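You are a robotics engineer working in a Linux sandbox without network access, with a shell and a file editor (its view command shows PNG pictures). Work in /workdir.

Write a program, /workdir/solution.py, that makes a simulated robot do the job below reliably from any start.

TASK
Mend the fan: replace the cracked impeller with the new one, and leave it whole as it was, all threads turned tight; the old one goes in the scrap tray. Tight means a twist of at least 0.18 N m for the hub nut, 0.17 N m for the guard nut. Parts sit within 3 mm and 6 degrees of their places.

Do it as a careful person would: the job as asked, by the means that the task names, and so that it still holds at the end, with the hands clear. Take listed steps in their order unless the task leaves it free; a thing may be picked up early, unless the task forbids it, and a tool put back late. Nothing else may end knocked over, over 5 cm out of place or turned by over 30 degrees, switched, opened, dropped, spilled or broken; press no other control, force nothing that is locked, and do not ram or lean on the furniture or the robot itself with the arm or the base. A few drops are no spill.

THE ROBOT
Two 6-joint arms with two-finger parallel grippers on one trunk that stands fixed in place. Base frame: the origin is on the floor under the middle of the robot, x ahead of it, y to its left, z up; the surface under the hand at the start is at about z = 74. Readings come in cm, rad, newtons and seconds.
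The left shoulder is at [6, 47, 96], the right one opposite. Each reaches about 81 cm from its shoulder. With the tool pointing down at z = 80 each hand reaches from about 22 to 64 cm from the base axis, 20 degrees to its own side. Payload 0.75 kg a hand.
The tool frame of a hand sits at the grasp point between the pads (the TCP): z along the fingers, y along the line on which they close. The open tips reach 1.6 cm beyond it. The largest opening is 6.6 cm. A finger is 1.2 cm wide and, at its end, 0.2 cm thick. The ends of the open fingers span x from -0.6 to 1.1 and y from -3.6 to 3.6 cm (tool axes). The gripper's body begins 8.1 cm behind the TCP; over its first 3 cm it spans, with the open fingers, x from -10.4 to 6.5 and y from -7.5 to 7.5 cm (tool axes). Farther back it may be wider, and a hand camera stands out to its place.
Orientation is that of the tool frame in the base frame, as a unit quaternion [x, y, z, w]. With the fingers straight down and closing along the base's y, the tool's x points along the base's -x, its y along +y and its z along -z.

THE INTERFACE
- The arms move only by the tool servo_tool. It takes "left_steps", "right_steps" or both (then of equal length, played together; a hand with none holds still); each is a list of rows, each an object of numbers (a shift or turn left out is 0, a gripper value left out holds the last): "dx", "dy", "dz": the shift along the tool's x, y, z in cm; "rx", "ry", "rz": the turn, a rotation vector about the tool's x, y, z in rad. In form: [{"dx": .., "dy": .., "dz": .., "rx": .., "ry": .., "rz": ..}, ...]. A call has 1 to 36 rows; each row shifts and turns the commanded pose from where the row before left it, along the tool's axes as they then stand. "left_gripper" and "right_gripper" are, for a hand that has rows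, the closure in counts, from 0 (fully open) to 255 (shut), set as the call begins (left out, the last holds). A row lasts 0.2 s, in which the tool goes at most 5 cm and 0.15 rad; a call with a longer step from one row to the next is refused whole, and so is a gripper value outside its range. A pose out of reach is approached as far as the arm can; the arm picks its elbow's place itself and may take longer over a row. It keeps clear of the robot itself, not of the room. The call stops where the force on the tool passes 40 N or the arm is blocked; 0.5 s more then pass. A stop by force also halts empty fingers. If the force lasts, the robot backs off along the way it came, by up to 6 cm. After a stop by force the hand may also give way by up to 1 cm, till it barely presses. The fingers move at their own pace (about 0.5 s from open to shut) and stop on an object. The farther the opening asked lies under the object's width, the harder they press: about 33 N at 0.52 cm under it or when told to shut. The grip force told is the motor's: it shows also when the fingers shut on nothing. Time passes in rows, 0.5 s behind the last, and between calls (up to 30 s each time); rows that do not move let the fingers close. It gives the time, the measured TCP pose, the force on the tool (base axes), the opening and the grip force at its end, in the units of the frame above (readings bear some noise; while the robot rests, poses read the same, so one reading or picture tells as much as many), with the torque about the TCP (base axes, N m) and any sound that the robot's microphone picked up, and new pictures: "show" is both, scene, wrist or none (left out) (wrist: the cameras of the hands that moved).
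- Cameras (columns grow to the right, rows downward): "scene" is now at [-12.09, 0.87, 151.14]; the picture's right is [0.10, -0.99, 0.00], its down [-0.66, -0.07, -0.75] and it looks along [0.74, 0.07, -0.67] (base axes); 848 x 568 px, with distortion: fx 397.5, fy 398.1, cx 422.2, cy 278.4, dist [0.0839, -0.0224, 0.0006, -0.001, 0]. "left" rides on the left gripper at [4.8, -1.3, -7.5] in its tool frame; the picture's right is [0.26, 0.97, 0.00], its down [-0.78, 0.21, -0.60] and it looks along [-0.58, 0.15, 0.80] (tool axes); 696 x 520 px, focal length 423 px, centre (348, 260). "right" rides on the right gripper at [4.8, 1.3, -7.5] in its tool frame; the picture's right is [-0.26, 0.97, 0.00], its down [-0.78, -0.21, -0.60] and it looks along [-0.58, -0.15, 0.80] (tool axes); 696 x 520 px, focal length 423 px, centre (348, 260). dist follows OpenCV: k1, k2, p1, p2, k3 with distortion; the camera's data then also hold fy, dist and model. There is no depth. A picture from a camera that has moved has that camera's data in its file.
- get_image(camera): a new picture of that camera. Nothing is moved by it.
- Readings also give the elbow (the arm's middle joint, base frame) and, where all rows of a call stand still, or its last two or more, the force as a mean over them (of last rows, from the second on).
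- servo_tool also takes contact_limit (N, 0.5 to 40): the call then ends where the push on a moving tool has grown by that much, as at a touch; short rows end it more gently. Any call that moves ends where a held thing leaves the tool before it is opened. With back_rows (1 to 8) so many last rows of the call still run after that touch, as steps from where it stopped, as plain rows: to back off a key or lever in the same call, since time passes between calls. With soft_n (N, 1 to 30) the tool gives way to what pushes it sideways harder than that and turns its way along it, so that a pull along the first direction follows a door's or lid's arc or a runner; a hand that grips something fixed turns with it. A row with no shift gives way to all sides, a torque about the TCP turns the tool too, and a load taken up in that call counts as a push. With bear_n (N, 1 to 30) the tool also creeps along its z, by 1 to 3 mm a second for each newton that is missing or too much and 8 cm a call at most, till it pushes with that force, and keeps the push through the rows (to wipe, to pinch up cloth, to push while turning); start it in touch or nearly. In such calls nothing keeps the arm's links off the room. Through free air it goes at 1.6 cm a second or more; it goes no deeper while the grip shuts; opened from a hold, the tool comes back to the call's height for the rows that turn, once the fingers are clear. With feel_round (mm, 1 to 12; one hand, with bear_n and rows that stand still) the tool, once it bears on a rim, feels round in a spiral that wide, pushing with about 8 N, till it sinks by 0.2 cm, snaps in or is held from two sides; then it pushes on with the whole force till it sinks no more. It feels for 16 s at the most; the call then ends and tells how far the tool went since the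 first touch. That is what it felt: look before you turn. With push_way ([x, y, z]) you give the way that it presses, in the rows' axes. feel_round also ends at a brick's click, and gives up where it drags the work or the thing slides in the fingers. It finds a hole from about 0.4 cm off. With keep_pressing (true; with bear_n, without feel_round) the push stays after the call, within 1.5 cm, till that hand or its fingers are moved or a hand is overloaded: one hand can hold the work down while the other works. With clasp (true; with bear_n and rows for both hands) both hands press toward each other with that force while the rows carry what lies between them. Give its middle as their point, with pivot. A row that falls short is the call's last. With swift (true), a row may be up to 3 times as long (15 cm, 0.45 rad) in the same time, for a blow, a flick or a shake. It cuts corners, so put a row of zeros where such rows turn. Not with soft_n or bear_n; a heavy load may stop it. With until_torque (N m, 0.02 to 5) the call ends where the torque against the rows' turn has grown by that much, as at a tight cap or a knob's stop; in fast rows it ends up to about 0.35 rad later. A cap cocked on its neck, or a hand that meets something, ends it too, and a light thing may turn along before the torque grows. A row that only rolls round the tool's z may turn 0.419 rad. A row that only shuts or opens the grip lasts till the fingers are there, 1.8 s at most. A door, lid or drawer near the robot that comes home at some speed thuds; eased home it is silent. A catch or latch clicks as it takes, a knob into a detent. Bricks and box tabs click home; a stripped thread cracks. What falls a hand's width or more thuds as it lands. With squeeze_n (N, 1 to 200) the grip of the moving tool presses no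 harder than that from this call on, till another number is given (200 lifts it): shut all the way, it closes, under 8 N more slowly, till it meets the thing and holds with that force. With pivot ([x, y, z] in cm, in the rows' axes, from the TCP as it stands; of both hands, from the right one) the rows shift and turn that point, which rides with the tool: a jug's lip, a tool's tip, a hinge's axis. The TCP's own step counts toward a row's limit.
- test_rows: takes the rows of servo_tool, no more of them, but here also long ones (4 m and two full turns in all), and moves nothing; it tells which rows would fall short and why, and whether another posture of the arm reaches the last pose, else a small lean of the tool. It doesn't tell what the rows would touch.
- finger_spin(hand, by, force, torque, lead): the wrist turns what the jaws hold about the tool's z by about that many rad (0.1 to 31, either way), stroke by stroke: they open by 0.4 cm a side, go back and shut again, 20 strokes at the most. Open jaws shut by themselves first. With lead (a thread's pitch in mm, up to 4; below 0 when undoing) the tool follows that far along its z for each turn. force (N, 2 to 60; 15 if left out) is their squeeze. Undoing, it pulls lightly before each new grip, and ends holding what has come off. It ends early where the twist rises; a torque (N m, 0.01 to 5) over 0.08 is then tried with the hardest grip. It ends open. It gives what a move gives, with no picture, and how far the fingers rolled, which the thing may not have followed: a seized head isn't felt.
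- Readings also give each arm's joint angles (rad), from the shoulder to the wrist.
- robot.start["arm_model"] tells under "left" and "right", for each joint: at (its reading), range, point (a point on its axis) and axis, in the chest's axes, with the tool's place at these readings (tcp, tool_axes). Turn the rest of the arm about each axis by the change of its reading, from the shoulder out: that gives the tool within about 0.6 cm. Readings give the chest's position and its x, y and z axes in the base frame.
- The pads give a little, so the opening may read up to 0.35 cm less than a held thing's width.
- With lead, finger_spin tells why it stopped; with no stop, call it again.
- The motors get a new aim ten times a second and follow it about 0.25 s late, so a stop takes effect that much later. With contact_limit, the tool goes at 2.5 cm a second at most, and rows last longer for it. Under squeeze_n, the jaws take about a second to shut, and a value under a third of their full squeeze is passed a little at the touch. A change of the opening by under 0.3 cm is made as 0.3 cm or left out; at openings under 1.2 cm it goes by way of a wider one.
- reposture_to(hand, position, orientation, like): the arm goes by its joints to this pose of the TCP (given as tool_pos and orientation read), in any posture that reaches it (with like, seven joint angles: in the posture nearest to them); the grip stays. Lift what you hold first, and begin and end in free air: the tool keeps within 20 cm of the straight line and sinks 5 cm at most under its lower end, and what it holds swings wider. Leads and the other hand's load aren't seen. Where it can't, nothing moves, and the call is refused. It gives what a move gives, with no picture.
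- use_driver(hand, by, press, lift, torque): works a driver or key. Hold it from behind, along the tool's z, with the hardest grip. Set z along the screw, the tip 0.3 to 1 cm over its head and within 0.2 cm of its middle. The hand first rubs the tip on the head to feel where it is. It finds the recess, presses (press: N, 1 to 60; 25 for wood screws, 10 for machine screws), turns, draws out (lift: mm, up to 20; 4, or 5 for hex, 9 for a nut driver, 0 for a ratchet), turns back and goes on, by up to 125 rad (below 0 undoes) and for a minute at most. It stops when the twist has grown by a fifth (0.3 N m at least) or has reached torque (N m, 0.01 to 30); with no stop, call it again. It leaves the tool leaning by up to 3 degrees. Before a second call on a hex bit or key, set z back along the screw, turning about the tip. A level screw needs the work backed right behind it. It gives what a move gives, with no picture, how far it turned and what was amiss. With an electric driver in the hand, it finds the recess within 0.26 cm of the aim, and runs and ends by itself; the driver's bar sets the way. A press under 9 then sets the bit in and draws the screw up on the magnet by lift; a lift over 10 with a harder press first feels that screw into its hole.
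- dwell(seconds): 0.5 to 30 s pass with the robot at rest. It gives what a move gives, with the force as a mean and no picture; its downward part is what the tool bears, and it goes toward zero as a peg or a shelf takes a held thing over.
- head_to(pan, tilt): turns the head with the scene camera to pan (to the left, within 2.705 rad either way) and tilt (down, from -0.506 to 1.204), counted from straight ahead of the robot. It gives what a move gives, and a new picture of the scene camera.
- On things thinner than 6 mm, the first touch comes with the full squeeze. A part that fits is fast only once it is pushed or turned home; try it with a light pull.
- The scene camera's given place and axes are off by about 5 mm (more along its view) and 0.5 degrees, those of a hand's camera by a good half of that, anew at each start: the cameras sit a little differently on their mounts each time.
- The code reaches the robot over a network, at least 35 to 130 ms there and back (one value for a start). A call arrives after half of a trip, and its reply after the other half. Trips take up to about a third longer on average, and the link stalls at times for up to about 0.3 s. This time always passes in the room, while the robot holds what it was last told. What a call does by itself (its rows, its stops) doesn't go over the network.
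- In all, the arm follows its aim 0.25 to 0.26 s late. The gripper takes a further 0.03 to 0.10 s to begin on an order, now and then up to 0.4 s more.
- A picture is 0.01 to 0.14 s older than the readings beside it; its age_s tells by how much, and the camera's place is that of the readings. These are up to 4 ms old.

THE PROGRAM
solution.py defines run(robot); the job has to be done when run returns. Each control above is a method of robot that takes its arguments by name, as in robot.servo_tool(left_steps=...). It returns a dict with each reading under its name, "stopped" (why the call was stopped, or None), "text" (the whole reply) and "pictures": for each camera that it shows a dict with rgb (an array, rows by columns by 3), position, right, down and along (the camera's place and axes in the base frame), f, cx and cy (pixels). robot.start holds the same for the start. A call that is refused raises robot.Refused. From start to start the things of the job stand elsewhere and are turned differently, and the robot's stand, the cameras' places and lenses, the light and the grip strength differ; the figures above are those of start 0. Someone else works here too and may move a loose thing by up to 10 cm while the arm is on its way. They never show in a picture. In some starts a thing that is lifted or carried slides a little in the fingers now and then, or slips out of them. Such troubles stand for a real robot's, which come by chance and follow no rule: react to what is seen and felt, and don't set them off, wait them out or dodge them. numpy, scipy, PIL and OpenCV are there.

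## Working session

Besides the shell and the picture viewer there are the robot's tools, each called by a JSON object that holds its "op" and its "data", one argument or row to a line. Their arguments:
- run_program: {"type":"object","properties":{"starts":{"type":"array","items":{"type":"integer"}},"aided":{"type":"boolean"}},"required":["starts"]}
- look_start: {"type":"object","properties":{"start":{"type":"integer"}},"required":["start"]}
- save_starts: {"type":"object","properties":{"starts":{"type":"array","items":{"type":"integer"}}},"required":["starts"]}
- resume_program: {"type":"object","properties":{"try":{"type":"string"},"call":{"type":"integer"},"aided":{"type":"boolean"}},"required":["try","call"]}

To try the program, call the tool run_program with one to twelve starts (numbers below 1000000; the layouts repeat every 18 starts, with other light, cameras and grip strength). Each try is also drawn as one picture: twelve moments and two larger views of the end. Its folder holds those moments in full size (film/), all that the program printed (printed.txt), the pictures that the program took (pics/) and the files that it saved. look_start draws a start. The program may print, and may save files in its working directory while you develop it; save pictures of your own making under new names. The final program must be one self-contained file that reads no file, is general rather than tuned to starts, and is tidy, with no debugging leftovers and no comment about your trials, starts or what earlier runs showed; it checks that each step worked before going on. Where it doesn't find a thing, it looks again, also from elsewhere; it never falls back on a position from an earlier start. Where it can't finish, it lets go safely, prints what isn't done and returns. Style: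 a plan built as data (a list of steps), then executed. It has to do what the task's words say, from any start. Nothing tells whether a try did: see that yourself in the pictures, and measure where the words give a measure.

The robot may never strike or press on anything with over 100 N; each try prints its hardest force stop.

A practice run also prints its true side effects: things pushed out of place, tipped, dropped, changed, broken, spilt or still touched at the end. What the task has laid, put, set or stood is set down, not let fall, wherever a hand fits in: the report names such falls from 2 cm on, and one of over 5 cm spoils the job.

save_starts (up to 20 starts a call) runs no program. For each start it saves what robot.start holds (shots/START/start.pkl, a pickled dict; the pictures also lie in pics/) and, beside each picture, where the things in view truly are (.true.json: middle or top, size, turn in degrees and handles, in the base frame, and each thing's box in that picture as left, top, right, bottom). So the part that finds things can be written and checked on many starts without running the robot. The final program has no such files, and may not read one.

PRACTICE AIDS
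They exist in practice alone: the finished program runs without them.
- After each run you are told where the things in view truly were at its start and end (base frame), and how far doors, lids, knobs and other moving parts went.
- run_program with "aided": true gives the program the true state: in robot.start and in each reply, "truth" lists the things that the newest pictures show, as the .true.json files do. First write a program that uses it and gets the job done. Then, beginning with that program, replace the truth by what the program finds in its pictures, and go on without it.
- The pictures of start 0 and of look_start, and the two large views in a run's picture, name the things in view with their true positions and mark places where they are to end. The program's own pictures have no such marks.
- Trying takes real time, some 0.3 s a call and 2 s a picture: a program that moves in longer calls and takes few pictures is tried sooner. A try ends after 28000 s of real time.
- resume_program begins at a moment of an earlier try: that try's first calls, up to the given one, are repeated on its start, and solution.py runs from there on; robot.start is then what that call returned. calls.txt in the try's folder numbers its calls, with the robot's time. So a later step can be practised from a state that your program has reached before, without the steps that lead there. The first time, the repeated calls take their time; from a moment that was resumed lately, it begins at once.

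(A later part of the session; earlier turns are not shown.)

View /workdir/v/a.png

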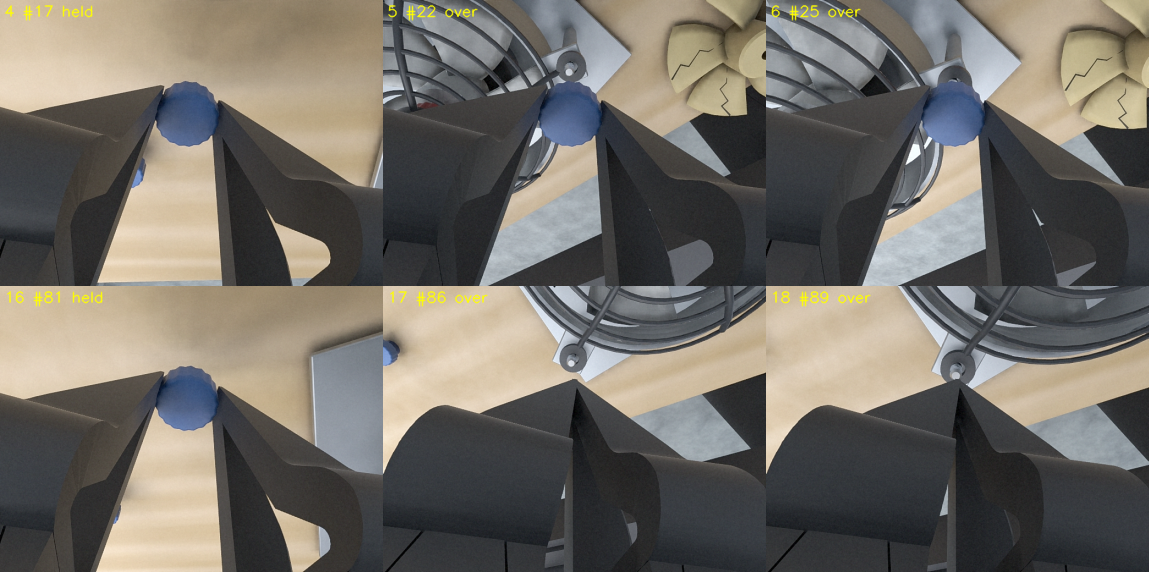

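View /workdir/runs/041_start10/film.png

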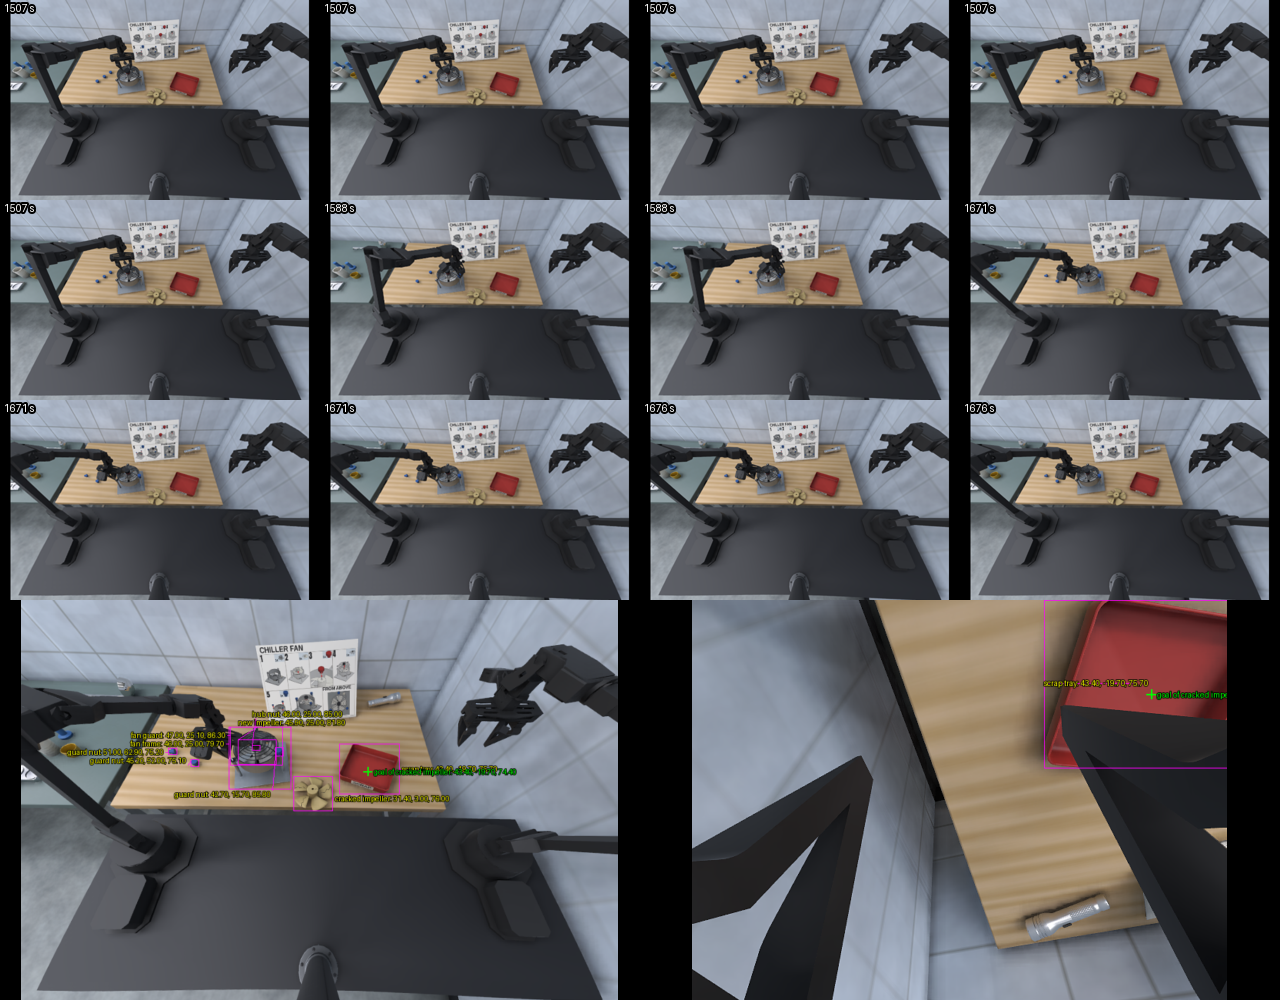

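```bash
cd /workdir && ls && ls runs | tail -8 && wc -l src/* dev/*.py | tail -60
```

```text
dev
mk.sh
pics
runs
shots
solution.py
src
start0
v
034_start10
035_start10
036_start10
037_start10
038_start10
039_start10
040_start10
041_start10
   132 dev/base2.py
    18 dev/dbg.py
    26 dev/e1.py
    10 dev/e10.py
    41 dev/e11.py
    53 dev/e12.py
    37 dev/e13.py
    65 dev/e14.py
    68 dev/e15.py
    83 dev/e16.py
    74 dev/e17.py
    68 dev/e18.py
    79 dev/e19.py
    43 dev/e2.py
    76 dev/e20.py
    30 dev/e21.py
    22 dev/e22.py
    15 dev/e23.py
    21 dev/e24.py
    29 dev/e25.py
    27 dev/e26.py
    26 dev/e27.py
    38 dev/e28.py
    38 dev/e29.py
    17 dev/e3.py
    20 dev/e30.py
    35 dev/e31.py
    18 dev/e32.py
    33 dev/e4.py
    22 dev/e5.py
    24 dev/e6.py
    24 dev/e7.py
    27 dev/e8.py
    63 dev/e9.py
    22 dev/f1.py
    27 dev/f2.py
    60 dev/f3.py
    22 dev/kin0.py
    46 dev/lab.py
    13 dev/ld.py
    49 dev/lib0.py
    36 dev/m1.py
    15 dev/m10.py
    79 dev/m2.py
    30 dev/m3.py
    30 dev/m4.py
    18 dev/m5.py
    27 dev/m6.py
    18 dev/m7.py
    18 dev/m8.py
    11 dev/m9.py
    14 dev/mont.py
    62 dev/mot1.py
    22 dev/rec.py
    20 dev/sh.py
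    21 dev/t1.py
    11 dev/t2.py
    28 dev/top.py
    25 dev/vis0.py
  2771 total
```

```bash
cd /workdir && cat src/p1_geometry.py src/p2_vision.py
```

```text
from collections import namedtuple

import cv2
import numpy as np
from scipy import ndimage
from scipy.spatial.transform import Rotation

TABLE = 74.0
UP = np.array([0.0, 0.0, 1.0])


# ---------------------------------------------------------------- geometry

def pose(p=(0, 0, 0), turn=(0, 0, 0)):
    """A 4 x 4 pose from a place and a rotation vector or matrix."""
    T = np.eye(4)
    turn = np.asarray(turn, float)
    T[:3, :3] = (Rotation.from_matrix(turn) if turn.ndim == 2 else Rotation.from_rotvec(turn)).as_matrix()
    T[:3, 3] = p
    return T


def spin(angle):
    return pose(turn=(0, 0, angle))


def lifted(T, dz):
    return pose((0, 0, dz)) @ T


def apply(T, points):
    return np.asarray(points, float) @ T[:3, :3].T + T[:3, 3]


def rotvec(R):
    return Rotation.from_matrix(R[:3, :3]).as_rotvec()


def difference(A, B):
    """Shift and turn, in the base's axes, that lead from pose B to pose A."""
    return np.r_[A[:3, 3] - B[:3, 3], rotvec(A[:3, :3] @ B[:3, :3].T)]


def nudged(T, step):
    return pose(T[:3, 3] + step[:3], pose(turn=step[3:])[:3, :3] @ T[:3, :3])


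def heading(T):
    return np.arctan2(T[1, 0], T[0, 0])


def wrap(angle, period=2 * np.pi):
    return (angle + period / 2) % period - period / 2


def length(v):
    return float(np.linalg.norm(v))


inverse = np.linalg.inv
DOWNWARD = pose(turn=(np.pi, 0, 0))      # a tool that points down, its x along the x of the thing


# ---------------------------------------------------------------- fitting outlines to pictures

# Points along an outline: place, tangent, outward direction, the radius of a wire (0 for an edge),
# what tells the inside from the outside, and a weight.
Outline = namedtuple("Outline", "points tangents outward radius kind weight")
ANY, BLUE, RED, WHITE, DARK = range(5)


def outline(points, tangents, outward=None, radius=0.0, kind=ANY, weight=1.0):
    ones = np.ones(len(points))
    outward = np.zeros(3) if outward is None else outward
    return Outline(points, tangents * ones[:, None], outward * ones[:, None], radius * ones,
                   (kind * ones).astype(int), weight * ones)


def joined(parts):
    return Outline(*(np.concatenate(field) for field in zip(*parts)))


def only(edges, keep):
    return Outline(*(field[keep] for field in edges))


def placed(T, edges):
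    R = T[:3, :3]
    return edges._replace(points=apply(T, edges.points), tangents=edges.tangents @ R.T, outward=edges.outward @ R.T)


def circle(r, z, count=40, **how):
    a = (np.arange(count) + 0.5) * 2 * np.pi / count
    out = np.c_[np.cos(a), np.sin(a), 0 * a]
    return outline(r * out + z * UP, np.cross(UP, out), out, **how)


def line(a, b, count, **how):
    a, b = np.array(a, float), np.array(b, float)
    return outline(a + (b - a) * ((np.arange(count) + 0.5) / count)[:, None], (b - a) / length(b - a), **how)


def drum(eye, r, bottom, top, count=40, **how):
    """The silhouette of an upright cylinder's two rims, seen from above."""
    rim = circle(r, top, count, **how)
    rim.points[rim.outward @ eye > r, 2] = bottom
    return rim


def behind(eye, points, r, bottom, top, centre=(0, 0)):
    """Which points an upright cylinder hides from the eye."""
    hidden = np.zeros(len(points), bool)
    for z in np.linspace(bottom, top, 7):
        along = (z - points[:, 2]) / (eye[2] - points[:, 2])
        crossing = points + (eye - points) * along[:, None]
        hidden |= (along > 1e-3) & (np.linalg.norm(crossing[:, :2] - centre, axis=1) < r)
    return hidden


class View:
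    """A pinhole picture with its camera's pose, and a mask of what is not to be looked at."""

    def __init__(self, picture, camera):
        self.camera, self.f, self.rgb = camera, picture["f"], picture["rgb"]
        self.centre = np.array([picture["cx"], picture["cy"]]) - 0.5
        tone = cv2.GaussianBlur(np.sqrt(self.rgb.astype(np.float32) + 4), (0, 0), 0.8)
        r, g, b = cv2.split(tone)
        total = r + g + b
        self.tone = tone
        self.insides = cv2.merge([30 * (b - r) / total, 45 * (r - g) / total, 0.5 * b + 15 * (b - r) / total, -total / 3])
        self.masked = np.zeros(tone.shape[:2], np.uint8)
        self.masked[:4] = self.masked[-4:] = self.masked[:, :4] = self.masked[:, -4:] = 1

    def local(self, points):
        return (points - self.camera[:3, 3]) @ self.camera[:3, :3]

    def project(self, points):
        d = self.local(points)
        return self.centre + self.f * d[..., :2] / np.maximum(d[..., 2:], 0.5)

    def on_plane(self, pixels, z):
        rays = np.c_[(np.atleast_2d(pixels) - self.centre) / self.f, np.ones(len(np.atleast_2d(pixels)))] @ self.camera[:3, :3].T
        return self.camera[:3, 3] + rays * ((z - self.camera[2, 3]) / rays[:, 2:])

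    def mask(self, pixels, margin=6):
        hull = cv2.convexHull(np.round(pixels).astype(np.int32))
        cv2.fillConvexPoly(self.masked, hull, 1)
        cv2.polylines(self.masked, [hull], True, 1, 2 * margin)

    def sees(self, points):
        x, y = np.clip(np.round(self.project(points)).astype(int), 0, np.array(self.masked.shape[::-1]) - 1).T
        return (self.masked[y, x] == 0) & (self.local(points)[:, 2] > 2)

    def trace(self, shape, T, clip=True):
        """The outline of a shape at pose T, with its pixels, their outward normals and the wires' half widths."""
        edges = placed(T, shape(apply(inverse(T), self.camera[:3, 3])))
        edges = only(edges, self.sees(edges.points) if clip else self.local(edges.points)[:, 2] > 2)
        pixels = self.project(edges.points)
        along = self.project(edges.points + 0.01 * edges.tangents) - pixels
        normals = along[:, ::-1] * [1, -1] / (np.linalg.norm(along, axis=1)[:, None] + 1e-9)
        normals[((self.project(edges.points + 0.01 * edges.outward) - pixels) * normals).sum(1) < 0] *= -1
        return edges, pixels, normals, edges.radius * self.f / self.local(edges.points)[:, 2]

    def profiles(self, shape, T, reach):
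        """How much the picture looks like the outline at each offset across it, from 0 to 1."""
        edges, pixels, normals, half = self.trace(shape, T)
        if not len(pixels):
            return edges, normals, np.zeros(3), np.zeros((0, 3))
        pad = 2 * int(half.max()) + 4
        steps = np.arange(-2 * reach - pad, 2 * reach + pad + 1) / 2
        beside = (normals[:, ::-1] * [1, -1])[:, None, None] * np.array([-1.5, 0, 1.5])[:, None]
        grid = (pixels[:, None, None] + normals[:, None, None] * steps[:, None, None] + beside).astype(np.float32)
        grid = grid.reshape(len(pixels), -1, 2)

        def slope(image):
            values = cv2.remap(image, grid, None, cv2.INTER_LINEAR, borderMode=cv2.BORDER_REPLICATE)
            return np.gradient(values.reshape(len(pixels), len(steps), 3, -1).mean(2), axis=1)

        rows, index = np.arange(len(pixels))[:, None], np.arange(pad, len(steps) - pad)
        inward, width = -slope(self.insides)[rows[:, 0], :, np.maximum(edges.kind - 1, 0)], np.round(2 * half).astype(int)[:, None]
        wire = np.sqrt(np.maximum(inward[rows, index + width], 0) * np.maximum(-inward[rows, index - width], 0))
        strength = np.where(width > 0, wire, np.maximum(inward[rows, index], 0))
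        strength = np.where(edges.kind[:, None] == ANY, np.linalg.norm(slope(self.tone)[rows, index], axis=2), strength)
        return edges, normals, steps[index], strength / (strength + 0.2)

    def match(self, shape, T, reach):
        """For each point of the outline: the offset to the picture's edge, its weight, and its slope by the pose."""
        edges, normals, steps, strength = self.profiles(shape, T, reach + 1)
        rows = np.arange(len(normals))
        best = (strength * np.exp(-0.25 * (steps / reach) ** 2))[:, 1:-1].argmax(1) + 1
        before, peak, after = (strength[rows, best + k] for k in (-1, 0, 1))
        offset = steps[best] + 0.25 * np.clip((before - after) / np.minimum(before - 2 * peak + after, -1e-9), -2, 2)
        d = self.local(edges.points)
        pull = np.c_[normals, -(normals * d[:, :2]).sum(1) / d[:, 2]] * (self.f / d[:, 2:]) @ self.camera[:3, :3].T
        return offset, np.clip(2.5 * peak - 0.4, 0, 1), edges.weight, np.c_[pull, np.cross(edges.points - T[:3, 3], pull)]


Fit = namedtuple("Fit", "pose support count")


def refine(sights, T, spread, reaches=(8, 6, 4, 3, 2, 2), prior=None):
    """Pulls a pose onto the edges of (view, shape) pairs; spread is the doubt in its six parts (cm and rad, base axes)."""
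    prior = T if prior is None else prior
    doubt = 1 / np.square(spread)
    for reach in reaches:
        offset, clear, weight, slope = (np.concatenate(x) for x in zip(*(v.match(s, T, reach) for v, s in sights)))
        step, known = np.zeros(6), difference(T, prior)
        for scale in (0.6 * reach, 0.4 * reach, 0.25 * reach, 0.25 * reach):
            w = clear * weight / (1 + ((offset - slope @ step) / scale) ** 2) / max(1, reach / 3)
            step = np.linalg.solve(slope.T @ (slope * w[:, None]) + np.diag(doubt), slope.T @ (w * offset) - doubt * known)
        T = nudged(T, step)
    agree = clear * (np.abs(offset - slope @ step) < 1.2)
    return Fit(T, float((agree * weight).sum() / (weight.sum() + 1e-9)), len(offset))


def search(view, shape, guesses, reach, keep=3):
    """The best few of some guessed poses, each slid across the picture by up to reach pixels."""
    blur = 1.5
    slopes = [np.concatenate([cv2.Sobel(cv2.GaussianBlur(image, (0, 0), blur), -1, *order) / 8
                              for image in (view.tone.mean(2, keepdims=True).repeat(2, 2), view.insides)], axis=2)[..., 1:]
              for order in ((1, 0), (0, 1))]
    shifts = np.stack(np.meshgrid(*[np.arange(-reach, reach + 1, 3)] * 2), -1)
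    limit = np.array(view.masked.shape[::-1]) - 1
    found = []
    for T in guesses:
        edges, pixels, normals, half = view.trace(shape, T, clip=False)
        near = np.all((pixels > -reach) & (pixels < limit + reach), axis=1)
        normals[(half > 0) & (np.arange(len(half)) % 2 > 0)] *= -1
        pixels = pixels + normals * np.where(half > 0, np.maximum(half, blur), 0)[:, None]
        edges, pixels, normals = only(edges, near), pixels[near], normals[near]
        x, y = np.moveaxis(np.clip(np.round(pixels).astype(int) + shifts[:, :, None], 0, limit), -1, 0)
        slope = slopes[0][y, x, edges.kind] * normals[:, 0] + slopes[1][y, x, edges.kind] * normals[:, 1]
        strength = np.where(edges.kind == ANY, np.abs(slope), np.maximum(-slope, 0))
        score = ((strength / (strength + 0.15) - 0.2) * (view.masked[y, x] == 0)) @ edges.weight
        peaks = np.argwhere(score == ndimage.maximum_filter(score, 5))
        for i, j in sorted(peaks, key=lambda ij: -score[tuple(ij)])[:keep]:
            middle = edges.points.mean(0) if len(pixels) else T[:3, 3]
            there = view.on_plane(view.project(middle) + shifts[i, j], middle[2])[0]
            found.append((score[i, j], pose(there - middle) @ T))
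    return [T for _, T in sorted(found, key=lambda f: -f[0])[:keep]]


def locate(view, shape, guess, spread, reach=30, turns=(0,), lifts=(0,)):
    """Finds a shape near a guessed pose: a coarse search, then the refinement that the edges bear out best."""
    guesses = [lifted(guess, dz) @ spin(a) for a in turns for dz in lifts]
    fits = [refine([(view, shape)], T, spread) for T in [guess] + search(view, shape, guesses, reach)]
    return max(fits, key=lambda fit: (fit.support - 0.2) * fit.count)


# ---------------------------------------------------------------- the hand's fingers and camera

FINGER_TIP = 1.755


def finger_edges(opening):
    """For each finger: the two corners of its tip, and the directions in which its edges run back."""
    for side in (-1, 1):
        y = side * (opening / 2 - 0.01)
        yield (np.array([0.727, y, FINGER_TIP]), np.array([-0.251, y, FINGER_TIP]), np.array([0, side * 0.213, 0]),
               np.array([0.207, side * 0.419, -1]), np.array([-0.343, side * 0.092, -1]))


def fingers(opening):
    parts = []
    for front, back, thickness, outer, rear in finger_edges(opening):
        parts += [line(front, back, 16), line(back + 0.1 * rear, back + 2 * rear, 25),
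                  line(front + thickness + 0.1 * outer, front + thickness + 2 * outer, 25)]
    return lambda eye: joined(parts)


def mask_fingers(view, tool, opening):
    for front, back, thickness, outer, rear in finger_edges(opening):
        tips = view.project(apply(tool, [front + thickness, back, front]))
        farther = view.project(apply(tool, [front + thickness + outer, back + rear]))
        view.mask(np.r_[tips, tips[:2] + 40 * (farther - tips[:2])])
```

```bash
cd /workdir && cat src/p3_shapes.py src/p4_hand.py
```

```text
# ---------------------------------------------------------------- the parts, each upright on its own foot (cm)

class D:
    post_r = 9.9
    plate, plate_top = 10.95, 0.7
    nut_r, nut_head, nut_top, nut_seat = 1.22, 1.05, 2.15, 10.6
    ring_r = [3.0, 4.1, 5.2, 6.3, 7.4, 8.4]
    ring_z = [12.82, 12.82, 12.71, 12.375, 11.73, 10.64]
    wire, spoke = 0.14, 0.195
    knob_r, knob_foot, knob_top = 1.97, 12.48, 14.26
    rim_in, rim_out, rim_top = 8.112, 8.427, 10.14
    lug_half, lug_end = 1.06, 10.77
    stud_r, stud_face, stud_top = 0.3, 0.205, 11.35
    hub_nut_r, hub_nut_head, hub_nut_top, hub_seat = 1.474, 1.08, 2.11, 9.91
    hub_r, hub_top, hub_foot = 2.15, 4.1, 5.8
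    hub_face, hub_side, bore = 1.953, 3.9, 0.437
    blade_r = [2.6, 5.0, 7.4, 7.37, 7.37, 7.37, 7.37, 6.4, 5.2]
    blade_a = [-0.177, -0.059, 0.0, -0.22, -0.44, -0.66, -0.889, -0.952, -1.022]
    blade_z = [2.07, 1.97, 1.89, 1.69, 1.32, 0.99, 0.65, 0.61, 0.54]
    eyelet_r, eyelet_top = 0.9, 10.56
    motor_r, motor_top, duct_foot = 3.3, 5.0, 5.0


def post(k, z=0.0):
    return spin(k * 2 * np.pi / 3) @ pose((D.post_r, 0, z))


def mounted(T, shape):
    back = inverse(T)
    return lambda eye: placed(T, shape(apply(back, eye)))


def together(*shapes):
    return lambda eye: joined([shape(eye) for shape in shapes])


def guard_nut(eye):
    return drum(eye, D.nut_r, D.nut_head, D.nut_top, 36, kind=BLUE, weight=2.0)


def hub_nut(eye):
    return drum(eye, D.hub_nut_r, D.hub_nut_head, D.hub_nut_top, 40, kind=RED, weight=2.0)


def hub(eye):
    face, side = circle(D.hub_face, D.hub_top, 36), circle(D.hub_r, D.hub_side, 36)
    return joined([face, only(side, side.outward @ eye > 0), circle(D.bore, D.hub_top, 16, kind=DARK, weight=2.0)])


def blade_corners():
    return np.c_[D.blade_r * np.cos(D.blade_a), D.blade_r * np.sin(D.blade_a), D.blade_z]


def blades(eye):
    corners = blade_corners()
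    blade = joined([line(a, b, 5) for a, b in zip(corners, corners[1:])])
    edges = joined([placed(spin(k * 2 * np.pi / 5), blade) for k in range(5)])
    return only(edges, ~behind(eye, edges.points, D.hub_r + 0.1, 0, D.hub_top))


impeller = together(hub, blades)


def lug(eye):
    """A lug and its stud, in the frame of their post."""
    root, end = D.rim_out + 0.15 - D.post_r, D.lug_end - D.post_r
    corners = [(x, side * D.lug_half, D.rim_top) for x, side in ((root, -1), (end, -1), (end, 1), (root, 1))]
    return joined([line(a, b, 10) for a, b in zip(corners, corners[1:])] + [circle(D.stud_face, D.stud_top, 12)])


def frame(eye):
    rim = [circle(D.rim_out, D.rim_top, 90), circle(D.rim_in, D.rim_top, 90)]
    return joined(rim + [placed(post(k), lug(eye)) for k in range(3)] + [plate(eye)])


def plate(eye):
    sides = []
    for k in range(4):
        side = placed(spin(k * np.pi / 2), line((D.plate, -D.plate, D.plate_top), (D.plate, D.plate, D.plate_top), 36,
                                                outward=np.array([1, 0, 0]), kind=BLUE))
        if side.outward[0] @ eye > D.plate:
            side.points[:, 2] = 0
        sides.append(side)
    edges = joined(sides)
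    return only(edges, ~behind(eye, edges.points, 8.8, 5, 11.5))


def guard(eye):
    """The guard, in the frame of the fan that it sits on."""
    parts = [circle(r, z, int(10 * r), radius=D.wire, kind=DARK) for r, z in zip(D.ring_r, D.ring_z)]
    bends = np.c_[D.ring_r, np.zeros(6), D.ring_z]
    spoke = joined([line(a + 0.25 * (b - a), a + 0.75 * (b - a), 3, radius=D.spoke, kind=DARK) for a, b in zip(bends, bends[1:])])
    wires = joined(parts + [placed(spin(k * np.pi / 3), spoke) for k in range(6)])
    wires = only(wires, ~behind(eye, wires.points, D.knob_r + 0.2, D.knob_foot, D.knob_top))
    return joined([wires, drum(eye, D.knob_r, D.knob_foot, D.knob_top, 40)])


def eyelet(eye):
    rim = drum(eye, D.eyelet_r, D.rim_top, D.eyelet_top, 24, kind=DARK, weight=2.0)
    return only(rim, rim.outward[:, 0] > -0.9)


def stud(eye):
    """A stud that stands out of its eyelet, with what shows of the lug."""
    edges = lug(eye)
    edges = only(edges, ~behind(eye, edges.points, D.eyelet_r + 0.15, D.rim_top, D.eyelet_top))
    shoulder = circle(D.stud_r, D.stud_top - 0.1, 16, kind=WHITE, weight=2.0)
    across = np.cross(UP, eye) / length(eye[:2])
    sides = [line(D.stud_r * out + 10.8 * UP, D.stud_r * out + 11.2 * UP, 4, outward=out, kind=WHITE, weight=2.0)
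             for out in (across, -across)]
    return joined([edges, only(shoulder, shoulder.outward @ eye < 0)] + sides)


def loose_guard(eye):
    return together(guard, *(mounted(post(k), eyelet) for k in range(3)))(eye)


def closed_fan(nuts):
    return together(plate, guard, *(mounted(post(k, D.nut_seat), guard_nut) for k in nuts))


# ---------------------------------------------------------------- an arm with its hand

JOINTS = [0, 1, 3, 4, 5, 6]                                  # the third reading is a dummy
STICTION = np.array([6, -13, 10, 8, 8, 9]) * 1e-3            # rad that a joint trails by; signs keep the wiggle small
WIDEST = 6.6
ROLL_LIMIT = 2.88


class Trouble(Exception):
    """A step didn't work."""


def camera_pose(picture):
    return pose(picture["position"], np.stack([picture[axis] for axis in ("right", "down", "along")], 1))


class Hand:
    def __init__(self, robot, side):
        self.robot, self.side = robot, side
        model = robot.start["arm_model"][side]
        chest = pose(robot.start["chest position"], np.array(robot.start["chest axes"]).T)
        self.zero = np.array(model["at"])[JOINTS]
        self.points = apply(chest, np.array(model["point"])[JOINTS])
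        self.axes = np.array(model["axis"])[JOINTS] @ chest[:3, :3].T
        self.axes /= np.linalg.norm(self.axes, axis=1)[:, None]
        self.rest = chest @ pose(model["tcp"], np.array(model["tool_axes"]).T)
        self.roll_sense = np.sign(self.axes[5] @ self.rest[:3, 2])
        self.shoulder = self.points[0, :2]
        self.read(robot.start)
        self.aim, self.lag = self.tool, np.zeros(6)
        self.mount = inverse(self.tool) @ camera_pose(robot.start["pictures"][side])

    def read(self, reply):
        side = self.side
        self.reply = reply
        self.joints = np.array(reply[side + "_joint angles"])[JOINTS]
        self.tool = pose(reply[side + "_tool_pos"], Rotation.from_quat(reply[side + "_orientation"]).as_matrix())
        self.force, self.torque = np.array(reply[side + "_wrist_force"]), np.array(reply[side + "_torque"])
        self.opening = reply[side + "_opening"]

    def forward(self, joints):
        """The tool's pose at these joint angles, and how it changes with each of them."""
        T, axes, points = np.eye(4), [], []
        for axis, point, angle in zip(self.axes, self.points, joints - self.zero):
            axes.append(T[:3, :3] @ axis)
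            points.append(apply(T, point))
            T = T @ pose(point, axis * angle) @ pose(-point)
        T = T @ self.rest
        return T, np.r_[np.cross(axes, T[:3, 3] - points).T, np.transpose(axes)]

    def solve(self, T):
        """Joint angles for a pose of the tool."""
        joints = self.joints.copy()
        for _ in range(60):
            now, slope = self.forward(joints)
            step = np.linalg.lstsq(slope, difference(T, now), rcond=None)[0]
            joints += step * min(1, 0.4 / (np.abs(step).max() + 1e-12))
            if np.abs(step).max() < 1e-5:
                joints[5] = wrap(joints[5])
                return joints
        raise Trouble("a place is out of the %s arm's reach" % self.side)

    def roll_at(self, T):
        """The wrist's roll at a pose, counted about the tool's z."""
        return self.roll_sense * self.solve(T)[5]

    def rolled(self, T, roll):
        """The same place and lean as T, with the wrist at this roll."""
        return T @ spin(roll - self.roll_at(T))

    def within_roll(self, T):
        """T, turned about the tool's z if it lies near the end of the wrist's range."""
        return self.rolled(T, np.clip(self.roll_at(T), -ROLL_LIMIT, ROLL_LIMIT))

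    def play(self, poses, width=None, **how):
        """Runs the commanded pose through these poses; gives the reason if it was stopped."""
        for first in range(0, len(poses), 36):
            rows = []
            for T in poses[first:first + 36]:
                step = inverse(self.aim) @ T
                rows.append(dict(zip(("dx", "dy", "dz", "rx", "ry", "rz"), map(float, np.r_[step[:3, 3], rotvec(step)]))))
                self.aim = T
            order = {self.side + "_steps": rows}
            if width is not None:
                order[self.side + "_gripper"] = int(round(255 * (1 - width / WIDEST)))
            self.read(self.robot.servo_tool(**order, **how))
            if self.reply["stopped"] or "bear_n" in how or "soft_n" in how:
                self.aim = self.tool
            if self.reply["stopped"]:
                break
        return self.reply["stopped"]

    def way(self, T, step=3.5):
        """Poses on the straight way from the commanded pose to T, the wrist rolling within its range."""
        first, last = self.roll_at(self.aim), self.roll_at(T)
        start = self.aim @ spin(-first)
        change = difference(T @ spin(-last), start)
        turn = length(change[3:]) + abs(last - first)
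        count = int(np.ceil(max(length(change[:3]) / step, turn / 0.14, 1)))
        return [nudged(start, change * t) @ spin(first + (last - first) * t) for t in np.arange(1, count + 1) / count]

    def move(self, T, step=3.5, **how):
        return self.play(self.way(nudged(T, self.lag), step), **how)

    def shift(self, by, step=3.5, **how):
        return self.play(self.way(pose(by) @ self.aim, step), **how)

    def grip(self, width, **how):
        self.play([self.aim], width, **how)

    def roll(self, to, rise=0.0, rate=0.41, **how):
        angle = to - self.roll_at(self.aim)
        count = int(np.ceil(abs(angle) / rate + 1e-6))
        return self.play([self.aim @ pose((0, 0, -rise * t), (0, 0, angle * t)) for t in np.arange(1, count + 1) / count], **how)

    def settle(self, T, within=0.1, tries=4, step=3.5, **how):
        """Brings the read pose to T: a dying wiggle frees the joints from their friction, and what is left is corrected."""
        slope = self.forward(self.solve(T))[1]
        for _ in range(tries):
            goal = nudged(T, self.lag)
            wiggle = [nudged(goal, slope @ STICTION * 1.5 * (1 - 0.08 * i) * (-1) ** i) for i in range(10)]
            if self.play(self.way(goal, step) + wiggle + [goal], **how):
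                return False
            miss = difference(T, self.tool)
            self.lag = self.lag + miss
            if length(miss[:3]) < within and length(miss[3:]) < 0.012:
                return True
        return False

    def look(self):
        view = View(self.robot.get_image(camera=self.side)["pictures"][self.side], self.tool @ self.mount)
        mask_fingers(view, self.tool, self.opening)
        return view

    def calibrate(self):
        """Finds where the camera sits on the hand, from the fingers' outlines at two openings."""
        sights = []
        for width in (WIDEST, 2.4):
            self.grip(width)
            picture = self.robot.get_image(camera=self.side)["pictures"][self.side]
            sights.append((View(picture, np.eye(4)), mounted(inverse(self.mount), fingers(self.opening))))
        spread = (0.3, 0.3, 0.3, 0.006, 0.006, 0.006)
        starts = search(*sights[0], [pose((0, 0, z)) for z in (-0.5, -0.25, 0, 0.25, 0.5)], 45, keep=5)
        fit = max((refine(sights, T, spread, prior=np.eye(4)) for T in starts), key=lambda fit: fit.support)
        self.mount = self.mount @ inverse(fit.pose)
        return fit
```

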